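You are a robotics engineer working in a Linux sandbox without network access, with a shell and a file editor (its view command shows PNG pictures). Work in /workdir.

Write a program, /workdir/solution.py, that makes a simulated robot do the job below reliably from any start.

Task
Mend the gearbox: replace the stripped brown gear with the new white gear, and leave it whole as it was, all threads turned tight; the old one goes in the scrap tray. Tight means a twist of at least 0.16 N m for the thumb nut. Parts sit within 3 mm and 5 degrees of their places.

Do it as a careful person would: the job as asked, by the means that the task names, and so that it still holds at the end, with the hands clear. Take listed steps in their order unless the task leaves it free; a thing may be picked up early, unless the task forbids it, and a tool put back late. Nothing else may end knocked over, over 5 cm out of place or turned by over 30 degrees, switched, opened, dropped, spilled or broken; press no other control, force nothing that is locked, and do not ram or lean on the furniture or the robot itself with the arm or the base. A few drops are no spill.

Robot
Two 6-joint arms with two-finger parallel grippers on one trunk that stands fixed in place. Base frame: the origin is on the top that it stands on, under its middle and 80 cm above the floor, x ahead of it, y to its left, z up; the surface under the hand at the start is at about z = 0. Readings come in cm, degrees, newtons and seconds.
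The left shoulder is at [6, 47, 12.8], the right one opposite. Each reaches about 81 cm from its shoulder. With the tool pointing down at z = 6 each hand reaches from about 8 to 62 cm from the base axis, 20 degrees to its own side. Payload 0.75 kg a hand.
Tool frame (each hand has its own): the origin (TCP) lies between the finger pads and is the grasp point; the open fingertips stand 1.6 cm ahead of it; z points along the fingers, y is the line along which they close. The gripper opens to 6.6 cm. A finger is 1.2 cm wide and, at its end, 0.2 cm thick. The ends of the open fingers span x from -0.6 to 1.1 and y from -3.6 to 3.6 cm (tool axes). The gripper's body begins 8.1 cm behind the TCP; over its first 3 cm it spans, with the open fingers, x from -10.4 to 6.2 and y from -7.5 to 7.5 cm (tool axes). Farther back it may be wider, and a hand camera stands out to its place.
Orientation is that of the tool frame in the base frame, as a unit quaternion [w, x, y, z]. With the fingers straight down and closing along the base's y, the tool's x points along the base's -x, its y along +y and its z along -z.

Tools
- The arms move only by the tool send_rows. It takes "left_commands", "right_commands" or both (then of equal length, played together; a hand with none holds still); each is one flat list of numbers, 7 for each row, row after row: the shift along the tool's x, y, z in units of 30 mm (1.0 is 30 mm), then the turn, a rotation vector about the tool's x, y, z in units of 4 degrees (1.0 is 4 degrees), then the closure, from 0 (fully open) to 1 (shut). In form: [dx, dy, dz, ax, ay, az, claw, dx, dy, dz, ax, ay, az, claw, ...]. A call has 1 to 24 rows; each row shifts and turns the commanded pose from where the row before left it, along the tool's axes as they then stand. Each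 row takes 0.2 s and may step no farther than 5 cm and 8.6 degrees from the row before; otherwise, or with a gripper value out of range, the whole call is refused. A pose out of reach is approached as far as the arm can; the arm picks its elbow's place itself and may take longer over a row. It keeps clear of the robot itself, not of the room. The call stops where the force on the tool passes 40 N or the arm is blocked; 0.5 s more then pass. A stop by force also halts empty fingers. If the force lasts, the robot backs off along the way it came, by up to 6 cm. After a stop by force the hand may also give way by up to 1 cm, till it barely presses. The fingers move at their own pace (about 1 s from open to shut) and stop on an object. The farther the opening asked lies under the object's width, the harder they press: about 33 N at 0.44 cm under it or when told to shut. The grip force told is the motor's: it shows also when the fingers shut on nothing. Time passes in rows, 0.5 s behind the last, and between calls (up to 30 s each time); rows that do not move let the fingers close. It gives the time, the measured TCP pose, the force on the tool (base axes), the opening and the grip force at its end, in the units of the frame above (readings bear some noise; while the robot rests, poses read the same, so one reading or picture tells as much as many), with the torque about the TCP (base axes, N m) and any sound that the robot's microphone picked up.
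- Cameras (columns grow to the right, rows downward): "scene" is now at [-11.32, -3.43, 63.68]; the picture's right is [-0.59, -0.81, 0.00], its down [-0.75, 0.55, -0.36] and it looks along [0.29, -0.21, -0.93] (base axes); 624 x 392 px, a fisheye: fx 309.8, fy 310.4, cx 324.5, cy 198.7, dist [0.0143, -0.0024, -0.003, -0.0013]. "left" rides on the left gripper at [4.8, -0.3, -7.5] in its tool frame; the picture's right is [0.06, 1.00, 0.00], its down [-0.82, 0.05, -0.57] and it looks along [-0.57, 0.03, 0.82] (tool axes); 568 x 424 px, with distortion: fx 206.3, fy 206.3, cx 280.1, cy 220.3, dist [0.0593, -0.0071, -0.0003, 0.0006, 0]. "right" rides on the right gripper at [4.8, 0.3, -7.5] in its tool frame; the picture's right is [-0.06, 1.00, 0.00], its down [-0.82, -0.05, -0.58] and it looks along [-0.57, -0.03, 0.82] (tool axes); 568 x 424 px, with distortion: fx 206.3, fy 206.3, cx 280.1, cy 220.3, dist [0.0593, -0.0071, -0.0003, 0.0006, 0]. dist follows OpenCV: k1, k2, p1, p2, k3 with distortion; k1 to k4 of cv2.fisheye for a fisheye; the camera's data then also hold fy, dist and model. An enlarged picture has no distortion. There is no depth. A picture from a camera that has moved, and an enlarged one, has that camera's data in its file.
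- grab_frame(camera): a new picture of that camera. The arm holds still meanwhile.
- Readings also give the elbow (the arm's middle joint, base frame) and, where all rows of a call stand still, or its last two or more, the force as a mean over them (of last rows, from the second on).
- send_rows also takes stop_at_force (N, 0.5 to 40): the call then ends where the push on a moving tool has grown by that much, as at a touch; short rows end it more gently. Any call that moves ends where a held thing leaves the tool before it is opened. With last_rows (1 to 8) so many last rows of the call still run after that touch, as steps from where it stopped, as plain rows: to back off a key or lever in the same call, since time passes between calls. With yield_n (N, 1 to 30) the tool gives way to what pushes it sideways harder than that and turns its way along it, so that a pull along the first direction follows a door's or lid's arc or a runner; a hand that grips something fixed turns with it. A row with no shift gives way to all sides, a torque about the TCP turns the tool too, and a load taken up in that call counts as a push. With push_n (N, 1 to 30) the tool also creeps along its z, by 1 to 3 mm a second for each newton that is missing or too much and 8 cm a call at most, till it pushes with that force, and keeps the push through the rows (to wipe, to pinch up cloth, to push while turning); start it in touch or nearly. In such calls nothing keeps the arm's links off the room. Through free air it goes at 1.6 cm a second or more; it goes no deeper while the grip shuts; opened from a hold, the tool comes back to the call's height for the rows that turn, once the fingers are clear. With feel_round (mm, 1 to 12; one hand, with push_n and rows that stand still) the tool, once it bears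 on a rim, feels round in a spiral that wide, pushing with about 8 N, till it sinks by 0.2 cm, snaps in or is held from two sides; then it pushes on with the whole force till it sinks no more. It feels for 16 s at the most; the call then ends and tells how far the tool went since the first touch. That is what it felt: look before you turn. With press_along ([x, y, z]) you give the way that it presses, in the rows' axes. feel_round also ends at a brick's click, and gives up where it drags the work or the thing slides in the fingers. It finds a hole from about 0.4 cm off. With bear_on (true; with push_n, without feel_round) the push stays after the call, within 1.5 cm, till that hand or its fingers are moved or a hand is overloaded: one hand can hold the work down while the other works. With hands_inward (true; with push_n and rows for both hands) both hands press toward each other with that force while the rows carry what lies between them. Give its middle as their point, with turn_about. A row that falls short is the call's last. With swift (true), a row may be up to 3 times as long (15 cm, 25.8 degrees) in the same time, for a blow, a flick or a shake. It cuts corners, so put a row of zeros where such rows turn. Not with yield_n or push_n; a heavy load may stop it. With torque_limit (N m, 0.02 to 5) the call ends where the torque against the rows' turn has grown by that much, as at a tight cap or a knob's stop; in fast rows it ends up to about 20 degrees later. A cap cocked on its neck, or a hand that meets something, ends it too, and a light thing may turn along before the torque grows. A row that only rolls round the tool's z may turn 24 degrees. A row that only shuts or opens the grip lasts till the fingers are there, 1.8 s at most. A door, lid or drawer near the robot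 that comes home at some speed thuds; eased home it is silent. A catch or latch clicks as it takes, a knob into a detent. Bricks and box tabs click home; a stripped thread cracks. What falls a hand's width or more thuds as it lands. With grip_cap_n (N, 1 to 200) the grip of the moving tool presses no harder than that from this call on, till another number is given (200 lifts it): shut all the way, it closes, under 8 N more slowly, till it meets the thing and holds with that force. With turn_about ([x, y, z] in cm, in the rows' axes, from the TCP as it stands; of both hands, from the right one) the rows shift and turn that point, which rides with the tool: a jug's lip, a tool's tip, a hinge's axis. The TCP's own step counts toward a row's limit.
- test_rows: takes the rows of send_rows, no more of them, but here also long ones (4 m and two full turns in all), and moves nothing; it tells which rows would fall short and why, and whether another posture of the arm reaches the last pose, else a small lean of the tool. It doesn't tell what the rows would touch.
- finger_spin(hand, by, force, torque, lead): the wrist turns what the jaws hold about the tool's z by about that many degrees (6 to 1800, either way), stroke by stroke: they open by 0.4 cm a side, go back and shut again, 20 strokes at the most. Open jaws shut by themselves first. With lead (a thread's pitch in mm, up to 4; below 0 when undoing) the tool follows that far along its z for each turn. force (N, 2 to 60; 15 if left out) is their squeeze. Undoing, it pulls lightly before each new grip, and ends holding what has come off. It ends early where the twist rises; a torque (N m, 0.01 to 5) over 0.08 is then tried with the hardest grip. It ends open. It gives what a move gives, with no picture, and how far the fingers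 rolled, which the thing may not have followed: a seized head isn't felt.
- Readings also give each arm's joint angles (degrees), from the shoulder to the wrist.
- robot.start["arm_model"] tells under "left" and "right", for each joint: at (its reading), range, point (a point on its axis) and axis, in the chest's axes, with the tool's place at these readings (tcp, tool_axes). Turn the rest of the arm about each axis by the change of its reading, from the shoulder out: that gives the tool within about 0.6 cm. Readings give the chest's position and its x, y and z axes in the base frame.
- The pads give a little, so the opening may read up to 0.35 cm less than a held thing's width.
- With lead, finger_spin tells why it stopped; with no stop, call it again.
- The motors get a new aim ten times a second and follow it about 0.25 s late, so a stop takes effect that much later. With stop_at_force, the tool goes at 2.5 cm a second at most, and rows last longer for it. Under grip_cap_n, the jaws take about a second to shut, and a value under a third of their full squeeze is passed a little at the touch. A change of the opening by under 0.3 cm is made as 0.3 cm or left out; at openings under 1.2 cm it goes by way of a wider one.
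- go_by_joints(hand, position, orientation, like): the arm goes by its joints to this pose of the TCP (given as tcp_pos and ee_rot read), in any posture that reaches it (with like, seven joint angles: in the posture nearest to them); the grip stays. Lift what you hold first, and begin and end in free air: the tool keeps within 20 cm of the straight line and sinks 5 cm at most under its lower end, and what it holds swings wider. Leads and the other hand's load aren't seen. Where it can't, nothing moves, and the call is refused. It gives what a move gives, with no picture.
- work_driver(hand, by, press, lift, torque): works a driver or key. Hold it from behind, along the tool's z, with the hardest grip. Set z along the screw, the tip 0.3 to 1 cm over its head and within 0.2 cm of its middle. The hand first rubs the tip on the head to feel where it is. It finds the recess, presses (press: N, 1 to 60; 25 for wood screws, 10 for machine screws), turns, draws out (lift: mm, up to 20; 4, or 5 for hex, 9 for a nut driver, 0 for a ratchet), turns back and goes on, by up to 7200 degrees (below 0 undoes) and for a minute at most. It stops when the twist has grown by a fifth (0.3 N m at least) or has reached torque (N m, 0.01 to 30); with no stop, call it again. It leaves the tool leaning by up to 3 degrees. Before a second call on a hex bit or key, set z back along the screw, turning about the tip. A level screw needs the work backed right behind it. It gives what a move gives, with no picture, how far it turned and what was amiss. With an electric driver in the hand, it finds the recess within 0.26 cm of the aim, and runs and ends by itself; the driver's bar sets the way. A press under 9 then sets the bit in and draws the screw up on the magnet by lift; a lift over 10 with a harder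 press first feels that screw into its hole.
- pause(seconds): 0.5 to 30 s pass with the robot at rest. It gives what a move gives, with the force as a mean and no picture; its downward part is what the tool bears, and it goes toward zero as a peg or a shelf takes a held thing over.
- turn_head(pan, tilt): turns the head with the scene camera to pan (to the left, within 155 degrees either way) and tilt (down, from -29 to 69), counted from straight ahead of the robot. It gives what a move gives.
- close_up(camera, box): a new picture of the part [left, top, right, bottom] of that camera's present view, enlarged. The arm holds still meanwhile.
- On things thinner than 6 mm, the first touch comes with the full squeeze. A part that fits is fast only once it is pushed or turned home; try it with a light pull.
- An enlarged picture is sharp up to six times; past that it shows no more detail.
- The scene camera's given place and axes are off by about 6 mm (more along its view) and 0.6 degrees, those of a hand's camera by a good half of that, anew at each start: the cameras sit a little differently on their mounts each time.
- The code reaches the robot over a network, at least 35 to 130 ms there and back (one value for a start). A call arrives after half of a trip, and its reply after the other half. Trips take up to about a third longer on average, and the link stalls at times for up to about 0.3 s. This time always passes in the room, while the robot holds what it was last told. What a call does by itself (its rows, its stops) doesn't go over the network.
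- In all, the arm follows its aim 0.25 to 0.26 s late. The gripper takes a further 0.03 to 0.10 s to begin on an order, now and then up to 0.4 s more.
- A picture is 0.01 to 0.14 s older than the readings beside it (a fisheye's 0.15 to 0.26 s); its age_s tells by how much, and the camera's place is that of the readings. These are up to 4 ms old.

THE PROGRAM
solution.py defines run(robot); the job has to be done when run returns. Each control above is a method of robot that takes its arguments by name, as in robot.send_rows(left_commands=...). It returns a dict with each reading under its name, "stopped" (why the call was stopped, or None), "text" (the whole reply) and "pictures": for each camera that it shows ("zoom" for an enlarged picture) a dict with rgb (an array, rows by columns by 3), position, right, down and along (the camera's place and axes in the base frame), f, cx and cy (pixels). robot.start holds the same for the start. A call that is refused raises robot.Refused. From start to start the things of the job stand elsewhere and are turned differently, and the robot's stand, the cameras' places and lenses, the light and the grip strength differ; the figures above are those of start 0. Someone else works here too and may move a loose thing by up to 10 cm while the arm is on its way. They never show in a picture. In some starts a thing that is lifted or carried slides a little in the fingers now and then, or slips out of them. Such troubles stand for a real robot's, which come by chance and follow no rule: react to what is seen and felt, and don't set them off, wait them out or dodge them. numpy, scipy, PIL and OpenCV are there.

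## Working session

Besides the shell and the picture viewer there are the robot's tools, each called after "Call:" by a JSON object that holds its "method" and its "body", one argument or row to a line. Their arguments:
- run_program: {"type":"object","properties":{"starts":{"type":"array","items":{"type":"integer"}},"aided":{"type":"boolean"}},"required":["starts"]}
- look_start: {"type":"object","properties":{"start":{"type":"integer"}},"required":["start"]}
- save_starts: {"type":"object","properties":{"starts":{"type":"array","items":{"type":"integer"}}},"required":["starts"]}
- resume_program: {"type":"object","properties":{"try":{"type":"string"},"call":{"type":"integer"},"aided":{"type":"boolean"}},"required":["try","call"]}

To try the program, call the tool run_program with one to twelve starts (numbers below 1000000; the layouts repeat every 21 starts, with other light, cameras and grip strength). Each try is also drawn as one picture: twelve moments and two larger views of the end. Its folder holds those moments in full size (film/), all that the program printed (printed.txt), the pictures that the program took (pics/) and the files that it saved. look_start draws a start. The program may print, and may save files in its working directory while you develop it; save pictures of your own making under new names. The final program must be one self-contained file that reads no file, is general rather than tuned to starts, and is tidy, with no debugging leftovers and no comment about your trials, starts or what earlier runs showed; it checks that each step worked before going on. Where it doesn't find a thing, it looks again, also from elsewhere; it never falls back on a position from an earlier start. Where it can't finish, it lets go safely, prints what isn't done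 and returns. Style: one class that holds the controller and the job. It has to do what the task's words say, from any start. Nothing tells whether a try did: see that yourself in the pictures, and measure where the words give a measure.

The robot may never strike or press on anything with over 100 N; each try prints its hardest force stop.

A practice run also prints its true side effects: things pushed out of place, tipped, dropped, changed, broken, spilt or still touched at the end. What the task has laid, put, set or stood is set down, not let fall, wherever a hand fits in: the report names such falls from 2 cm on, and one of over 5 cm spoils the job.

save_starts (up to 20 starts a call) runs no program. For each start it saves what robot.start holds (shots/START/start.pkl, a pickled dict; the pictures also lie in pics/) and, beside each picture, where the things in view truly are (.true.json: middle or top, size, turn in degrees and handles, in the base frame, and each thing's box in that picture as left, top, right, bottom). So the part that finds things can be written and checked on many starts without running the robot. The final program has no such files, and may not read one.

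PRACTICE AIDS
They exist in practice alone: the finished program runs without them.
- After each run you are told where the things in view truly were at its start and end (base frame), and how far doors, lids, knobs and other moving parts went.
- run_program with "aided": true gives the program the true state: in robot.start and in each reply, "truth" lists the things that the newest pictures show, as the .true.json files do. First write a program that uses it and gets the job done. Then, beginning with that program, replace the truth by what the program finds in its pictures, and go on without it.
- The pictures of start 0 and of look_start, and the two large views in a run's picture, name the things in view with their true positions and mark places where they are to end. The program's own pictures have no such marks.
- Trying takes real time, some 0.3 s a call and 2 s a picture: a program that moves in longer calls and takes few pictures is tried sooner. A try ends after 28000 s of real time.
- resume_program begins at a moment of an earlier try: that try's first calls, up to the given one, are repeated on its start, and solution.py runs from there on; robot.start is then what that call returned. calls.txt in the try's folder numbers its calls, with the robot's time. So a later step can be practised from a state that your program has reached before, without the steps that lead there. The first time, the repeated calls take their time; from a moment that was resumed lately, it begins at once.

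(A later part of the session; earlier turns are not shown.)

```bash
cd /workdir && cat src/a_geometry.py src/b_arm.py
```

```text
"""Mends the gearbox: takes off the thumb nuts and the bearing bar, moves the brown gear
to the scrap tray, fits the white gear, and puts the bar and the nuts back, tight.

Lengths are in cm, angles in radians. Each thing has a frame at the middle of its
underside; the gearbox's x runs from the pinion to the wheel.
"""
import cv2
import numpy as np
from scipy.spatial.transform import Rotation

inv = np.linalg.inv
DEG = np.pi / 180


# ---------------------------------------------------------------- poses

def frame(rotation=None, position=(0, 0, 0)):
    pose = np.eye(4)
    if rotation is not None:
        pose[:3, :3] = rotation
    pose[:3, 3] = position
    return pose


def motion(step):
    """Pose of a motion given as shift and rotation vector."""
    return frame(cv2.Rodrigues(np.array(step[3:], float))[0], step[:3])


def step_of(pose):
    return np.r_[pose[:3, 3], Rotation.from_matrix(pose[:3, :3]).as_rotvec()]


def upright(x=0.0, y=0.0, z=0.0, yaw=0.0):
    return motion([x, y, z, 0, 0, yaw])


def pointing_down(x, y, z, yaw):
    return upright(x, y, z, yaw) @ np.diag([-1.0, 1, -1, 1])


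def yaw_of(pose):
    return np.arctan2(-pose[0, 1], pose[1, 1])


def wrap(angle, period=2 * np.pi):
    return (angle + period / 2) % period - period / 2


def carry(pose, points):
    return np.asarray(points) @ pose[:3, :3].T + pose[:3, 3]


# ---------------------------------------------------------------- shapes

def rim(a, b, r, step):
    """Points and outward normals round a rounded rectangle with half sides a and b."""
    points, normals = [], []
    for i, corner in enumerate(np.array([(1, 1), (-1, 1), (-1, -1), (1, -1)]) * [a - r, b - r]):
        n = int(np.ceil(2.4 * r / step))
        angle = (i + (np.arange(n) + 0.5) / max(n, 1)) * np.pi / 2
        out = np.column_stack([np.cos(angle), np.sin(angle)])
        side = np.round([-np.sin(i * np.pi / 2), np.cos(i * np.pi / 2)])
        length = 2 * ((b if i % 2 else a) - r)
        n = int(length / step)
        run = np.outer(np.arange(n) + 0.5, [-side[1], side[0]]) * length / max(n, 1)
        points += [corner + r * out, corner + r * side + run]
        normals += [out, np.tile(side, (n, 1))]
    return np.vstack(points), np.vstack(normals)


def circle(r, step=0.1):
    return rim(r, r, r, step)


def teeth():
    """Points and outward normals on the flanks and roots of the 24 teeth."""
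    gap = np.array([np.cos(7.5 * DEG), np.sin(7.5 * DEG)])
    points = np.array([[2.3, 0.14], [2.5, 0.098], [2.3, -0.14], [2.5, -0.098], 2.16 * gap])
    normals = np.array([[0, 1], [0.39, 0.92], [0, -1], [0.39, -0.92], gap])
    turns = [upright(yaw=k * 15 * DEG)[:2, :2] for k in range(24)]
    return tuple(np.vstack([part @ turn.T for turn in turns]) for part in (points, normals))


def edge(outline, z, sign, facing=0, x=0.0):
    """Edge samples: point, tangent, sign of the outward step in brightness (0 for either),
    and the side that shows (1 toward the eye, -1 away from it, 0 both)."""
    points, normals = outline
    one = np.ones(len(points))
    return np.column_stack([points + [x, 0], z * one, -normals[:, 1], normals[:, 0], 0 * one, sign * one, facing * one])


def silhouette(outline, height):
    """The edges of a dark prism on a bright ground."""
    return np.vstack([edge(outline, height, 1, -1), edge(outline, 0, 1, 1)])


def drum(r, bottom, top, x=0.0):
    """A solid: middle's x, half sides, corner radius, bottom and top."""
    return x, r, r, r, bottom, top


def finger_edges(opening):
    rows = []
    for s in (1, -1):
        near, far = np.array([[0.96, s * opening / 2, 1.6], [-0.06, s * opening / 2, 1.6]])
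        for start, run, way, spots in (
                (near + [0, s * 0.085, 0], np.array([0.25, s * 0.272, -1]), -s, np.linspace(0.15, 0.9, 9)),
                (far, near - far, -s, np.linspace(0.15, 0.85, 8)),
                (far, np.array([-0.166, 0, -1]), s, np.linspace(0.15, 2.5, 16))):
            rows += [[*(start + t * run), *(way * run), 1, 0] for t in spots]
    return np.array(rows)


def hides(solids, points, eye):
    """Which points are hidden from the eye by the solids."""
    hidden = np.zeros(len(points), bool)
    ray = eye - points
    for x, a, b, r, bottom, top in solids:
        near, far = (np.clip((z - points[:, 2]) / ray[:, 2], 0, 1) for z in (bottom, top))
        t = near[:, None] + (far - near)[:, None] * np.linspace(0, 1, 9)
        q = np.abs(points[:, None, :2] + t[..., None] * ray[:, None, :2] - [x, 0]) - [a - r, b - r]
        distance = np.linalg.norm(np.maximum(q, 0), axis=2) + np.minimum(q.max(2), 0) - r
        hidden |= (distance.min(1) < 0.1) & (far > 5e-3)
    return hidden


def fingers_hide(points, eye, opening):
    hidden = np.zeros(len(points), bool)
    for back in np.linspace(-0.2, 7, 25):
        t = (1.6 - back - eye[2]) / (points[:, 2] - eye[2])
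        x, y, _ = (eye + (points - eye) * t[:, None]).T
        out = abs(y) - opening / 2
        hidden |= ((t > 0) & (t < 1) & (out > -0.2) & (out < 0.5 + 0.45 * back)
                   & (x > -0.3 - 0.2 * back) & (x < 1.2 + 0.25 * back))
    return hidden


STUDS = (-8.82, 8.82)
AXLES = (-5.44, -1.61, 3.83)
STUD_TOP, AXLE_TOP, TEETH_TOP, THREAD_TOP = 6.9, 5.5, 3.33, 6.3
PITCH = 0.1
BORE = edge(circle(0.325), 2.4, 1)
GEAR_FACE = np.vstack([edge(teeth(), 1.0, -1), BORE])
BAR_SIDES = edge(rim(9.5, 1.11, 0, 0.4), 0.8, 0, -1)
BAR_HOLES = np.vstack([edge(circle(0.333), 0.8, 1, -1, x) for x in AXLES])
STUD_HOLES = np.vstack([edge(circle(0.35), 0.8, 1, -1, x) for x in STUDS])
AXLE_ENDS = np.vstack([edge(circle(0.3), 5.4, -1, 0, x) for x in AXLES])

# edges: what a picture shows of it; solids: what it hides; scale: plan cells per cm to
# search it in; period: the turn after which it looks the same; span: half length and
# radius of its footprint; seat: its x and z on the gearbox; hold: the TCP's height
# over its underside when gripped; aside: how the hand steps aside to see its seat.
NUT = dict(edges=np.vstack([silhouette(circle(1.16, 0.2), 1.4), edge(circle(0.33), 1.4, 1)]),
           solids=[drum(1.2, 0, 1.4)], scale=8, period=DEG, span=(0, 1.2), tint="dark", hold=1.85, aside=(-2, 0))
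GEAR = dict(solids=[drum(2.6, 0, 1), drum(1.1, 1, 2.4)], scale=10, period=15 * DEG, span=(0, 2.6),
            seat=(AXLES[1], 2.3), hold=2.9, aside=(-3.5, 0))
THINGS = {
    "gearbox": dict(edges=np.vstack([edge(rim(10.5, 4, 0.82, 0.3), 1.97, 1, -1), edge(rim(10.45, 3.95, 0.8, 0.3), 0, 1, 1)]),
                    solids=[drum(1.6, 2.3, 3.3, AXLES[0]), drum(3.2, 2.3, 3.3, AXLES[2]),
                            *(drum(0.8, 2, 4.9, x) for x in STUDS)],
                    scale=2.5, period=np.pi, span=(6.8, 4.6), tint="dark"),
    "tray": dict(edges=silhouette(rim(6, 4.5, 0.8, 0.3), 2.6), solids=[], scale=2.5, period=np.pi, span=(2.2, 5.3), tint="red"),
    "bar": dict(edges=np.vstack([BAR_SIDES[abs(BAR_SIDES[:, 4]) < 0.5], BAR_HOLES, STUD_HOLES]),
                solids=[(0, 10, 1.1, 0, 0, 0.8)], scale=6, period=2 * np.pi, span=(9.2, 1.3), tint="any",
                seat=(0, 4.9), hold=1.78, aside=(0, 2.8)),
    "first nut": dict(NUT, seat=(STUDS[0], 5.7)),
    "second nut": dict(NUT, seat=(STUDS[1], 5.7)),
    "brown gear": dict(GEAR, edges=np.vstack([silhouette(teeth(), 1.0), BORE]), tint="dark"),
    "white gear": dict(GEAR, edges=GEAR_FACE, tint="light"),
}
NUTS = ("first nut", "second nut")


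# ---------------------------------------------------------------- pictures

def camera_pose(pic):
    axes = np.column_stack([pic["right"], pic["down"], pic["along"]])
    return frame(Rotation.from_matrix(axes).as_matrix(), pic["position"])


def project(pic, points):
    """Pixels of points given in the camera's frame."""
    xy = points[..., :2] / np.maximum(points[..., 2:], 1e-3)
    k = pic.get("dist")
    if pic.get("model") == "fisheye":
        r = np.linalg.norm(points[..., :2], axis=-1, keepdims=True) + 1e-9
        angle = np.arctan2(r, points[..., 2:])
        xy = points[..., :2] / r * angle * np.polyval([*k[::-1], 1], angle ** 2)
    elif k is not None:
        x, y = np.moveaxis(xy, -1, 0)
        r2 = np.minimum(x * x + y * y, 6)
        gain = np.polyval([k[4], k[1], k[0], 1], r2)
        xy = np.stack([x * gain + 2 * k[2] * x * y + k[3] * (r2 + 2 * x * x),
                       y * gain + 2 * k[3] * x * y + k[2] * (r2 + 2 * y * y)], -1)
    return xy * [pic["f"], pic.get("fy", pic["f"])] + [pic["cx"], pic["cy"]]


def sample(image, pixels):
    return cv2.remap(image, pixels.astype(np.float32), None, cv2.INTER_LINEAR, borderMode=cv2.BORDER_REPLICATE)


def inside(pic, pixels, margin=7):
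    size = np.array(pic["rgb"].shape[1::-1])
    return ((pixels > margin) & (pixels < size - margin)).all(-1)


def colours(pic, blur):
    return cv2.GaussianBlur(pic["rgb"].astype(np.float32) / 255 + 0.02, (0, 0), blur)


def grid(window, scale):
    """The x and y of a plan's cells; window is least x, least y, most x, most y."""
    return np.stack(np.meshgrid(*(np.arange(window[i], window[i + 2] + 1e-6, 1 / scale) for i in (0, 1))), -1)


def plan(pic, view, cells, z):
    """The picture's colours at the cells on the level z of a frame, and which cells it shows."""
    pixels = project(pic, carry(view, np.dstack([cells, np.full(cells.shape[:2], z)])))
    zoom = pic["f"] / np.linalg.norm(view[:3, 3]) * (cells[0, 1, 0] - cells[0, 0, 0])
    return sample(colours(pic, 0.6 * max(zoom, 1)), pixels), inside(pic, pixels)


def search(shots, edges, window, turns, scale):
    """How well the edges fit with their middle at each cell of the window, and at which
    turn best. shots are pictures, each with its view of the window's frame."""
    edges = edges[edges[:, 6] != 0]
    margin = int(np.hypot(edges[:, 0], edges[:, 1]).max() * scale) + 1
    cells = grid(np.add(window, np.array([-1, -1, 1, 1]) * margin / scale), scale)
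    slopes = {}
    for z in set(edges[:, 2]):
        slopes[z] = np.zeros(cells.shape, np.float32)
        for pic, view in shots:
            colour, shown = plan(pic, view, cells, z)
            slope = np.dstack(np.gradient(np.log(colour.mean(2)))[::-1])
            slopes[z][shown] = (slope / (np.linalg.norm(slope, axis=2, keepdims=True) + 0.05))[shown]
    cells = cells[margin:-margin, margin:-margin]
    best, best_turn = np.full((2, *cells.shape[:2]), -1.0)
    for turn in turns:
        spin, score = upright(yaw=turn)[:2, :2], 0
        for z, slope in slopes.items():
            level = edges[edges[:, 2] == z]
            column, row = (np.round(level[:, :2] @ spin.T * scale).astype(int) + margin).T
            kernel = np.zeros((2 * margin + 1, 2 * margin + 1, 2), np.float32)
            np.add.at(kernel, (row, column), level[:, [4, 3]] * [1, -1] * level[:, 6:7] @ spin.T / len(edges))
            score = score + cv2.matchTemplate(slope, kernel, cv2.TM_CCORR)
        best_turn[score > best] = turn
        best = np.maximum(best, score)
    return cells, best, best_turn


def nearest_edges(grey, pixels, normals, signs, reach):
    """Offsets along the normals to the clearest steps in brightness, and which are clear."""
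    offsets = np.arange(-reach - 1.5, reach + 1.51, 0.5)
    profile = sample(grey, pixels[:, None] + offsets[:, None] * normals[:, None])
    rise = profile[:, 2:] - profile[:, :-2]
    rise = np.where(signs[:, None] == 0, abs(rise), rise * signs[:, None])
    before, here, after = rise[:, :-2], rise[:, 1:-1], rise[:, 2:]
    offsets = offsets[2:-2]
    clear = here / np.sqrt(profile[:, 2:-2]) * ((here >= before) & (here >= after))
    best = np.arange(len(pixels)), (np.sqrt(clear.clip(0)) * np.exp(-0.5 * (offsets / reach) ** 2)).argmax(1)
    fraction = (before - after)[best] / np.minimum((before - 2 * here + after)[best], -1e-9)
    return offsets[best[1]] + 0.25 * fraction.clip(-1, 1), clear[best] > 0.015


def fit_edges(pic, view, step, edges_seen, spread, reaches):
    """Moves a thing's view till its edges lie on the picture's. spread is the covariance
    of the motion expected. Gives the motion, its information, and the share of edges met."""
    grey = colours(pic, 0.8 if "dist" in pic else 1.1).mean(2)
    prior = inv(spread)
    information, share = np.zeros((6, 6)), 0.0
    for reach in reaches:
        moved = view @ motion(step)
        edges = edges_seen(moved)
        if len(edges) < 12:
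            return step, information, 0.0
        pixels = project(pic, carry(moved, edges[:, :3]))
        along = project(pic, carry(moved, edges[:, :3] + 0.01 * edges[:, 3:6])) - pixels
        normals = along[:, ::-1] * [-1, 1] / (np.linalg.norm(along, axis=1, keepdims=True) + 1e-12)
        offsets, clear = nearest_edges(grey, pixels, normals, edges[:, 6], reach)
        goal = (pixels * normals).sum(1) + offsets

        def misses(step):
            return (project(pic, carry(view @ motion(step), edges[:, :3])) * normals).sum(1) - goal

        slope = np.column_stack([(misses(step + d) - misses(step)) / 1e-4 for d in 1e-4 * np.eye(6)])
        for scale in np.geomspace(reach / 2, reach / 4, 5):
            miss = misses(step)
            weight = clear / (1 + (miss / scale) ** 2) ** 2 / (1.2 * reach / reaches[-1]) ** 2
            information = slope.T @ (slope * weight[:, None])
            step = step - np.linalg.solve(information + prior, slope.T @ (weight * miss) + prior @ step)
        share = np.mean(clear & (abs(misses(step)) < 0.5 * reach))
    return step, information, share


# ---------------------------------------------------------------- the robot

SIDE = {"left": 1, "right": -1}
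JOINTS = [0, 1, 3, 4, 5, 6]
FRICTION = np.array([0.28, 0.33, 0.4, 0.15, 0.15, 0.22]) * DEG
ROLL = 164 * DEG
REACH = 54
PAD = 0.35
OPEN = 3.8
CLEAR = 8.2
BENCH = (-10, -42, 38, 42)


def gripping(pose, height, yaw=0.0):
    """The tool's pose with the middle of its pads on the pose's z axis."""
    return pose @ pointing_down(0, 0, height, yaw) @ upright(-PAD)


class Mender:
    """The controller and the job. One Kalman filter holds the errors of the joint readings
    and of the cameras' mounts, and the poses of the things. A step that fails raises
    RuntimeError; the job then clears the hands, looks again and repeats it."""

    def __init__(self, robot):
        self.robot = robot
        self.now = dict(robot.start)
        self.model = robot.start["arm_model"]
        self.chest = robot.start["chest position"]
        self.offset = {hand: np.zeros(6) for hand in SIDE}
        self.lag = {hand: np.zeros(6) for hand in SIDE}
        self.claw = {hand: 0.0 for hand in SIDE}
        self.calibrated, self.parked = set(), set()
        self.pose = {name: np.eye(4) for name in THINGS}
        self.place = dict.fromkeys(THINGS, "gearbox") | dict.fromkeys(("gearbox", "tray", "white gear"), "table")
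        self.rise = dict.fromkeys(THINGS, 0.0)
        self.mesh = 0.0
        self.clearance = None
        unknowns = [*SIDE, *(hand + " camera" for hand in SIDE), *THINGS]
        self.slot = {name: slice(6 * i, 6 * i + 6) for i, name in enumerate(unknowns)}
        self.spread = 1e-8 * np.eye(6 * len(unknowns))
        for hand in SIDE:
            self.pose[hand + " camera"] = inv(self.read_pose(hand)) @ camera_pose(robot.start["pictures"][hand])
            self.doubt(hand, np.array([1.5, 1.2, 1.2]) * DEG, [2.2, 2.2, 3])
            self.doubt(hand + " camera", 0.3, 0.25)

    # ------------------------------------------------------------ arms

    def call(self, name, **arguments):
        reply = getattr(self.robot, name)(**arguments)
        self.now.update(reply)
        return reply

    def read_pose(self, hand):
        rotation = Rotation.from_quat(np.roll(self.now[hand + "_ee_rot"], -1))
        return frame(rotation.as_matrix(), self.now[hand + "_tcp_pos"])

    def forward(self, hand, joints):
        """The tool's pose at these joint angles, and its Jacobian."""
        model = self.model[hand]
        pose = frame(position=self.chest)
        axes, pivots = [], []
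        for j, angle in zip(JOINTS, joints):
            axis, point = np.array(model["axis"][j]), np.array(model["point"][j])
            axes.append(pose[:3, :3] @ axis)
            pivots.append(carry(pose, point))
            turn = cv2.Rodrigues(axis / np.linalg.norm(axis) * (angle - model["at"][j] * DEG))[0]
            pose = pose @ frame(turn, point - turn @ point)
        left, _, right = np.linalg.svd(np.transpose(model["tool_axes"]))
        pose = pose @ frame(left @ right, model["tcp"])
        return pose, np.vstack([np.cross(axes, pose[:3, 3] - pivots).T, np.transpose(axes)])

    def inverse(self, hand, pose, joints):
        """Joint angles near the given ones that bring the tool to the pose."""
        for _ in range(40):
            reached, jacobian = self.forward(hand, joints)
            miss = (reached[:3, :3] @ step_of(inv(reached) @ pose).reshape(2, 3).T).T.ravel()
            step = np.linalg.solve(jacobian, miss)
            joints = joints + step / max(1, 4 * abs(step).max())
            if abs(step).max() < 1e-5:
                return joints
        raise RuntimeError(f"the {hand} arm doesn't reach {pose[:3, 3].round(1)}")

    def joints(self, hand):
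        """True joint angles, as far as the filter knows."""
        read = np.array(self.now[hand + "_joint angles"])[JOINTS] * DEG
        return self.inverse(hand, self.read_pose(hand), read) + self.offset[hand]

    def tool(self, hand):
        return self.forward(hand, self.joints(hand))[0]

    def bearing(self, hand, pose):
        """Level distance and direction from the shoulder to a pose."""
        x, y = pose[:2, 3] - self.model[hand]["point"][0][:2]
        return np.hypot(x, y), np.arctan2(y, x)

    def roll(self, hand):
        """The wrist's roll, counterclockwise from above."""
        return SIDE[hand] * self.now[hand + "_joint angles"][6] * DEG

    def roll_at(self, hand, pose):
        return wrap(yaw_of(pose) - self.bearing(hand, pose)[1])

    def send(self, hand, rows, **options):
        """Plays rows; tells whether they ran to their end."""
        before = self.joints(hand)
        reply = self.call("send_rows", **{hand + "_commands": np.ravel(rows).tolist()}, **options)
        moved = min(abs(self.joints(hand) - before)[:5].max(), 30 * DEG)
        self.spread[self.slot[hand], self.slot[hand]] += np.eye(6) * ((0.03 * DEG) ** 2 + 0.002 * DEG * moved)
        self.parked.discard(hand)
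        if reply["stopped"]:
            self.lag[hand] = np.zeros(6)
        name = self.held(hand)
        if name and self.now[hand + "_grip_width"] < 1:
            self.leave(name)
            raise RuntimeError(f"the {name} slipped out of the fingers")
        return not reply["stopped"]

    def follow(self, hand, path, **options):
        """Takes the arm through these true joint angles, leading each joint by its friction."""
        start = self.joints(hand)
        last, lag = start, self.lag[hand]
        aim = self.forward(hand, start - self.offset[hand] + lag)[0]
        rows = []
        for joints in path:
            reach = self.bearing(hand, self.forward(hand, joints)[0])[0]
            band = FRICTION * [1, max(1, reach / 18 - 0.8), 1, 1, 1, 1]
            lag = band * np.clip((joints - last) / (0.05 * DEG), -1, 1)
            pose = self.forward(hand, joints - self.offset[hand] + lag)[0]
            rows.append([*(step_of(inv(aim) @ pose) / np.repeat([3, 4 * DEG], 3)), self.claw[hand]])
            aim, last = pose, joints
        if not all(self.send(hand, rows[i:i + 24], **options) for i in range(0, len(rows), 24)):
            return False
        end = self.joints(hand)
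        sliding = (end - start) * np.sign(lag) > 0.1 * DEG
        self.lag[hand] = np.where(sliding, lag, np.clip(lag + last - end, -band, band))
        return True

    def move(self, hand, *goals, pace=2.5, **options):
        """Goes in straight lines through the goals, pace cm a row, the wrist within its range."""
        path = [self.joints(hand)]
        for goal in goals:
            start = self.forward(hand, path[-1])[0]
            turn = wrap(yaw_of(goal) - yaw_of(start))
            swing = wrap(self.bearing(hand, goal)[1] - self.bearing(hand, start)[1])
            roll = SIDE[hand] * (path[-1][5] - self.offset[hand][5]) + turn - swing
            turn += wrap(roll) - roll
            lean = step_of(inv(upright(yaw=turn) @ start) @ goal)[3:]
            shift = goal[:3, 3] - start[:3, 3]
            n = int(max(np.linalg.norm(shift), (abs(turn) + np.linalg.norm(lean)) / (2.6 * DEG)) / pace) + 1
            for t in np.arange(1, n + 1) / n:
                pose = upright(yaw=t * turn) @ start @ motion([0, 0, 0, *(t * lean)])
                pose[:3, 3] = start[:3, 3] + t * shift
                path.append(self.inverse(hand, pose, path[-1]))
        return self.follow(hand, path[1:], **options)

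    def go(self, hand, *goals, pace=2.5):
        if not self.move(hand, *goals, pace=pace):
            raise RuntimeError(f"the {hand} arm was stopped on its way")

    def settle(self, hand, goal, within=0.05, tries=8):
        """Corrects the tool onto the goal; the wrist, which sticks least, does the last bit."""
        for _ in range(tries):
            joints = self.joints(hand)
            pose, jacobian = self.forward(hand, joints)
            miss = goal[:3, 3] - pose[:3, 3]
            level = abs(miss[2]) < 0.12 and np.linalg.norm(step_of(inv(pose) @ goal)[3:]) < 0.7 * DEG
            turn = wrap(yaw_of(goal) - yaw_of(pose))
            if level and np.hypot(*miss[:2]) < within and abs(turn) < within / 10:
                return
            if level and np.hypot(*miss[:2]) < 0.14:
                joints[3:] += np.linalg.solve(jacobian[[0, 1, 5], 3:], [*miss[:2], turn])
                self.follow(hand, [joints])
            else:
                self.go(hand, goal, pace=0.8)

    def ease(self, hand, goal, pace=0.2):
        """Goes up or down to the goal till something resists; gives the height still to go."""
        for _ in range(3):
            before = self.tool(hand)[2, 3]
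            through = self.move(hand, goal, pace=pace, stop_at_force=7)
            height = self.tool(hand)[2, 3]
            if through or abs(height - before) < 0.15 or abs(height - goal[2, 3]) < 0.15:
                break
        return abs(height - goal[2, 3])

    def grip(self, hand, opening, **options):
        self.claw[hand] = 1 - opening / 6.6
        self.send(hand, [[0] * 6 + [self.claw[hand]]], **options)
        return self.now[hand + "_grip_width"]

    def travel(self, hand, goal):
        """Rises clear of the work, goes round the mast and comes down on the goal."""
        name = self.held(hand)
        height = CLEAR + (THINGS[name]["hold"] if name else 1.6)
        start = self.tool(hand)
        first, last = (upright(z=max(0, height - pose[2, 3])) @ pose for pose in (start, goal))
        if first[2, 3] - start[2, 3] > 1:
            self.go(hand, first, pace=1.5)
        run = (last - first)[:3, 3]
        t = -first[:2, 3] @ run[:2] / (run[:2] @ run[:2] + 1e-6)
        nearest = first[:3, 3] + t * run
        via = []
        if 0.1 < t < 0.9 and np.hypot(*nearest[:2]) < 14:
            angle = np.arctan2(nearest[1], abs(nearest[0]))
            via = [pointing_down(15 * np.cos(angle), 15 * np.sin(angle), nearest[2], 0)]
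            roll = (1 - t) * self.roll(hand) + t * self.roll_at(hand, last)
            via[0] = via[0] @ upright(yaw=-roll - self.bearing(hand, via[0])[1])
        self.go(hand, *via, last)
        if last[2, 3] - goal[2, 3] > 0.3:
            self.go(hand, goal, pace=1.5)

    def park(self, hand):
        """Takes a hand out of the other's way and out of the scene camera's view."""
        if hand not in self.parked:
            rest = pointing_down(23, 35 * SIDE[hand], 20, 0)
            self.travel(hand, rest)
            self.parked.add(hand)

    def withdraw(self, hand):
        """Lifts a hand from wherever it starts over the bench's tall things, and parks it."""
        start = self.tool(hand)
        if start[0, 3] > 30:
            reach, direction = self.bearing(hand, start)
            back = max(0, reach - 42)
            high = upright(-back * np.cos(direction), -back * np.sin(direction), max(0, 32 - start[2, 3])) @ start
            self.go(hand, high, pointing_down(23, 35 * SIDE[hand], 31, 0))
        self.park(hand)
```

```bash
cd /workdir && cat src/c_sight.py
```

```text
    # ------------------------------------------------------------ what is where

    def held(self, hand):
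        return next((name for name, place in self.place.items() if place == hand), None)

    def seat(self, name):
        """A part's pose on the gearbox, in the gearbox's frame."""
        x, z = THINGS[name]["seat"]
        return upright(x, 0, z + self.rise[name], self.mesh if "gear" in name else 0)

    def where(self, name):
        place = self.place[name]
        if place == "gearbox":
            return self.pose["gearbox"] @ self.seat(name)
        return self.tool(place) @ self.pose[name] if place in SIDE else self.pose[name]

    def leave(self, name, place="table"):
        """Notes that a held part now lies under the hand."""
        pose = self.where(name)
        self.pose[name] = upright(*pose[:2, 3], 0.4 if place == "tray" else 0, yaw_of(pose))
        self.place[name] = place
        self.doubt(name, [0.3, 0.3, 0.03], [0.1, 0.1, 2])

    def doubt(self, name, shift, turn, afresh=True):
        """Sets, or adds to, the uncertainty of a pose: cm along and degrees about its axes."""
        slot = self.slot[name]
        if afresh:
            self.spread[slot, :] = self.spread[:, slot] = 0
        self.spread[slot, slot] += np.diag(np.r_[np.ones(3) * shift, np.ones(3) * turn * DEG] ** 2)

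    def view(self, hand, name):
        """Pose of a thing (or of the fingers) in a hand's camera, and how the unknowns move it."""
        tool, jacobian = self.forward(hand, self.joints(hand))
        camera = tool @ self.pose[hand + " camera"]
        thing = tool if name == "fingers" else self.where(name)

        def seen_from_thing(pose):
            turn, place = (inv(thing) @ pose)[:3, :3], (inv(thing) @ pose)[:3, 3]
            return np.block([[turn, np.cross(place, turn.T).T], [0 * turn, turn]])

        slope = np.zeros((6, len(self.spread)))
        slope[:, self.slot[hand + " camera"]] = -seen_from_thing(camera)
        if name != "fingers":
            slope[:, self.slot[name]] = np.eye(6)
            if self.place[name] != hand:
                slope[:, self.slot[hand]] = -seen_from_thing(frame(position=tool[:3, 3])) @ jacobian
        return inv(camera) @ thing, slope

    def learn(self, slope, step, information):
        expected = slope @ self.spread @ slope.T + 1e-10 * np.eye(6)
        gain = self.spread @ slope.T @ inv(expected)
        self.spread -= gain @ (expected - inv(inv(expected) + information)) @ gain.T
        self.spread = (self.spread + self.spread.T) / 2
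        change = gain @ step
        for name, slot in self.slot.items():
            if name in SIDE:
                self.offset[name] += change[slot]
            else:
                self.pose[name] = self.pose[name] @ motion(change[slot])

    def outline(self, name):
        """The edges that a thing shows as it now stands."""
        if name != "gearbox":
            return GEAR_FACE if name == "brown gear" and self.place[name] != "table" else THINGS[name]["edges"]
        if self.place["bar"] != "gearbox":
            return np.vstack([THINGS[name]["edges"], AXLE_ENDS])
        parts = [part for part in ("bar", *NUTS) if self.place[part] == "gearbox"]
        shown = [THINGS[part]["edges"] + [*self.seat(part)[:3, 3], 0, 0, 0, 0, 0] for part in parts]
        return np.vstack([THINGS[name]["edges"], *shown])

    def measure(self, hand, pic, name, enough=0.55):
        """Fits a thing's edges in a hand's picture and learns from the fit, if it is good."""
        view, slope = self.view(hand, name)
        expected = slope @ self.spread @ slope.T + 1e-10 * np.eye(6)
        mount, opening = self.pose[hand + " camera"], self.now[hand + "_grip_width"]
        edges = finger_edges(opening) if name == "fingers" else self.outline(name)
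        screens = [(inv(self.where(other)) @ self.where(name), THINGS[other]["solids"])
                   for other in THINGS if name != "fingers" and self.place[other] in (*SIDE, "table", "gearbox")]

        def edges_seen(view):
            eye = inv(view)[:3, 3]
            ray = eye - edges[:, :3]
            points = carry(view, edges[:, :3])
            shown = edges[:, 7] * (ray[:, 0] * edges[:, 4] - ray[:, 1] * edges[:, 3]) * np.sign(eye[2]) >= 0
            shown &= (points[:, 2] > 2) & inside(pic, project(pic, points))
            if screens:
                shown &= ~fingers_hide(carry(mount, points), mount[:3, 3], opening)
            for pose, solids in screens:
                shown &= ~hides(solids, carry(pose, edges[:, :3]), carry(pose, eye))
            return edges[shown]

        seen = edges_seen(view)
        if len(seen) < 12:
            return False
        zoom = pic["f"] / np.linalg.norm(view[:3, 3])
        loose, askew = 3 * np.sqrt([expected.diagonal()[:2].max(), expected[5, 5]])
        fine = 2.0 if "dist" in pic else 3.0
        start, reach = np.zeros(6), 40 if name == "fingers" else loose * zoom
        if name != "fingers" and reach > 2 * fine:
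            scale, turns = THINGS[name]["scale"], self.turns(name, askew)
            cells, score, turn = search([(pic, view)], seen, loose * np.array([-1, -1, 1, 1]), turns, scale)
            best = np.unravel_index(score.argmax(), score.shape)
            start, reach = np.r_[cells[best], 0, 0, 0, turn[best]], min(reach, 2 * zoom / scale)
        reaches = np.geomspace(max(reach, 2 * fine), fine, 6)
        step, information, share = fit_edges(pic, view, start, edges_seen, expected, reaches)
        self.fitted(pic, view, step, edges_seen, expected, name, share)
        if share < enough:
            return False
        self.learn(slope, step, information)
        return True

    def fitted(self, *_):
        pass

    @staticmethod
    def turns(name, most):
        """The turns at which to try a thing's edges."""
        thing = THINGS[name]
        most = min(most, thing["period"] / 2)
        n = int(most * thing["scale"] * sum(thing["span"]) / 1.2 + 0.5)
        return np.arange(-n, n + 1) * most / (n + 0.5)

    def picture(self, camera, box=None):
        if box is None:
            return self.call("grab_frame", camera=camera)["pictures"][camera]
        return self.call("close_up", camera=camera, box=[int(v) for v in box])["pictures"]["zoom"]

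    def box_round(self, camera, points):
        """The part of a camera's picture that shows these points of its frame."""
        pic = self.robot.start["pictures"][camera]
        pixels = project(pic, points).clip(0, pic["rgb"].shape[1::-1])
        return [*pixels.min(0), *pixels.max(0)]

    def look(self, hand, name):
        """Measures a thing with a hand's camera, the small ones enlarged."""
        length, radius = THINGS[name]["span"]
        if length:
            return self.measure(hand, self.picture(hand), name)
        view, slope = self.view(hand, name)
        radius += 0.8 + 2 * np.sqrt((slope @ self.spread @ slope.T).diagonal()[:2].max())
        ring = edge(circle(radius, 1), 1, 0)[:, :3]
        box = self.box_round(hand, carry(view, ring))
        return min(box[2] - box[0], box[3] - box[1]) > 20 and self.measure(hand, self.picture(hand, box), name)

    def see(self, hand, name):
        """Measures a thing that may have shifted a little since it was last seen."""
        held = self.place[name] == hand
        for shift, turn in ((0.04, 0.3), (0.3, 4)):
            if held:
                self.doubt(name, shift * np.array([1, 0.3, 1]), turn * np.array([0.5, 2, 0.5]), afresh=False)
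            else:
                self.doubt(name, [shift, shift, 0], [0, 0, turn / 2], afresh=False)
            if self.look(hand, name):
                return
        raise RuntimeError(f"the {name} isn't seen where it should be")

    def survey(self):
        """Finds the loose things and the free room on the bench with the scene camera."""
        for hand in SIDE:
            self.park(hand)
        self.call("turn_head", pan=0, tilt=68.5)
        eye = inv(camera_pose(self.picture("scene")))
        shots = []
        for side in SIDE.values():
            half = grid((BENCH[0], 0, BENCH[2], BENCH[3] + 3), 1).reshape(-1, 2) * [1, side] - [0, 2 * side]
            pic = self.picture("scene", self.box_round("scene", carry(eye, np.pad(half, ((0, 0), (0, 1))))))
            shots.append((pic, inv(camera_pose(pic))))
        tints = self.tints(shots)
        bare = tints["light"].astype(np.uint8)
        self.clearance = cv2.distanceTransform(np.pad(bare[1:-1, 1:-1], 1), cv2.DIST_L2, 5) / 2
        first = not self.calibrated
        for name in THINGS:
            if self.place[name] == "table":
                self.find(name, shots, tints)
        if first:
            self.orient(shots)

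    @staticmethod
    def tints(shots):
        """Masks of the bench's plan, two cells to the cm."""
        cells = grid(BENCH, 2)
        shade = np.zeros((*cells.shape[:2], 3), np.float32)
        for pic, view in shots:
            colour, shown = plan(pic, view, cells, 1.0)
            shade[shown] = colour[shown] / np.percentile(colour[shown], 65, axis=0)
        return dict(light=shade.min(2) > 0.62, dark=shade.min(2) < 0.62, any=shade.max(2) > 0,
                    red=shade[..., 0] > 1.7 * shade[..., 1:].max(2))

    @staticmethod
    def on_plan(image, points):
        return sample(image.astype(np.float32), 2 * (np.atleast_3d(points.T).T.reshape(-1, points.shape[-2], 2) - BENCH[:2]))

    def find(self, name, shots, tints):
        thing = THINGS[name]
        cells, score, turn = search(shots, thing["edges"], BENCH, self.turns(name, np.pi), thing["scale"])
        size = int(2 * thing["span"][1]) | 1
        score += 0.4 * (self.on_plan(cv2.blur(tints[thing["tint"]] * 1.0, (size, size)), cells) - 1)
        known = self.pose[name]
        if self.calibrated:
            score -= 0.004 * np.linalg.norm(cells - known[:2, 3], axis=2).clip(0, 15)
        for other in NUTS:
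            if name in NUTS and other != name:
                score[np.linalg.norm(cells - self.where(other)[:2, 3], axis=2) < 1.5] = 0
        best = np.unravel_index(score.argmax(), score.shape)
        print(f"{name} at {cells[best].round(1)}, match {score[best]:.2f}")
        if score[best] > 0.3:
            yaw = yaw_of(known) + wrap(turn[best] - yaw_of(known), thing["period"])
            self.pose[name] = upright(*cells[best], 0, yaw)
            self.doubt(name, [0.7, 0.7, 0.02], [0.05, 0.05, 3])
        elif not self.calibrated:
            raise RuntimeError(f"the {name} isn't found")

    def orient(self, shots):
        """Turns the gearbox's frame so that the brass pinion and the brown gear lie at -x."""
        cells = grid((-8, -2.6, 8, 2.6), 4)
        lean = 0
        for pic, view in shots:
            colour, shown = plan(pic, view @ self.pose["gearbox"], cells, TEETH_TOP)
            warmth = np.log(colour[..., 0] / colour[..., 2])
            lean += ((warmth - np.median(warmth) - 0.15).clip(0) * cells[..., 0])[shown].sum()
        if lean > 0:
            self.pose["gearbox"] = self.pose["gearbox"] @ upright(yaw=np.pi)

    def room(self, points, but=None):
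        """Distance from points of the bench to the nearest thing."""
        room = self.on_plan(self.clearance, points).reshape(points.shape[:-1]) if but is None else np.inf
        for name, thing in THINGS.items():
            if self.place[name] == "table" and name != but:
                length, radius = thing["span"]
                x, y = np.moveaxis((points - self.pose[name][:2, 3]) @ self.pose[name][:2, :2], -1, 0)
                room = np.minimum(room, np.hypot((abs(x) - length).clip(0), y) - radius)
        return room

    def free_spot(self, span, near, hands):
        """A bare place for a footprint, near a pose and in easy reach of these hands."""
        length, radius = span
        cells = grid((0, -36, 30, 36), 1)
        cost = np.linalg.norm(cells - near[:2, 3], axis=2) + 6 * (14 - np.linalg.norm(cells, axis=2)).clip(0)
        for hand in hands:
            reach = np.linalg.norm(cells - self.model[hand]["point"][0][:2], axis=2)
            cost += (reach - 46).clip(0) + 100 * (reach - REACH).clip(0) + 20 * (22 - reach).clip(0)
        options = []
        for yaw in np.arange(0, 180 if length else 1, 15) * DEG:
            points = [cells + t * np.array([np.cos(yaw), np.sin(yaw)]) for t in np.linspace(-length, length, 13)]
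            gap = np.min([self.room(p) for p in points], axis=0) - radius
            crowding = 200 * (1 - gap).clip(0) + 8 * (2.5 - gap).clip(0) + 8 * (5 - self.room(cells)).clip(0)
            shared = 2 * (8 - np.min([abs(p[..., 1]) for p in points], axis=0)).clip(0) if len(hands) == 1 else 0
            total = cost + crowding + shared
            best = np.unravel_index(total.argmin(), total.shape)
            options.append((total[best], *cells[best], yaw))
        _, x, y, yaw = min(options)
        return upright(x, y, 0, yaw)

    def easiest(self, hand, poses, name=None):
        """Of these tool poses over the bench, the one that best suits the wrist, leaves the
        fingers room, and turns the hand's long side away from the mast."""
        def cost(pose):
            x, y = pose[:2, 3]
            roll = abs(self.roll_at(hand, pose))
            fingers = self.room(carry(pose, [[PAD, 2.8, 0], [PAD, -2.8, 0]])[:, :2], name or "").min()
            mast = max(0, 14 - np.hypot(x, y)) * abs(wrap(yaw_of(pose) - np.arctan2(y, x))) ** 2
            return roll + 100 * (roll > ROLL) + 2 * max(0, 2.5 - fingers) + mast
        return min(poses, key=cost)
```

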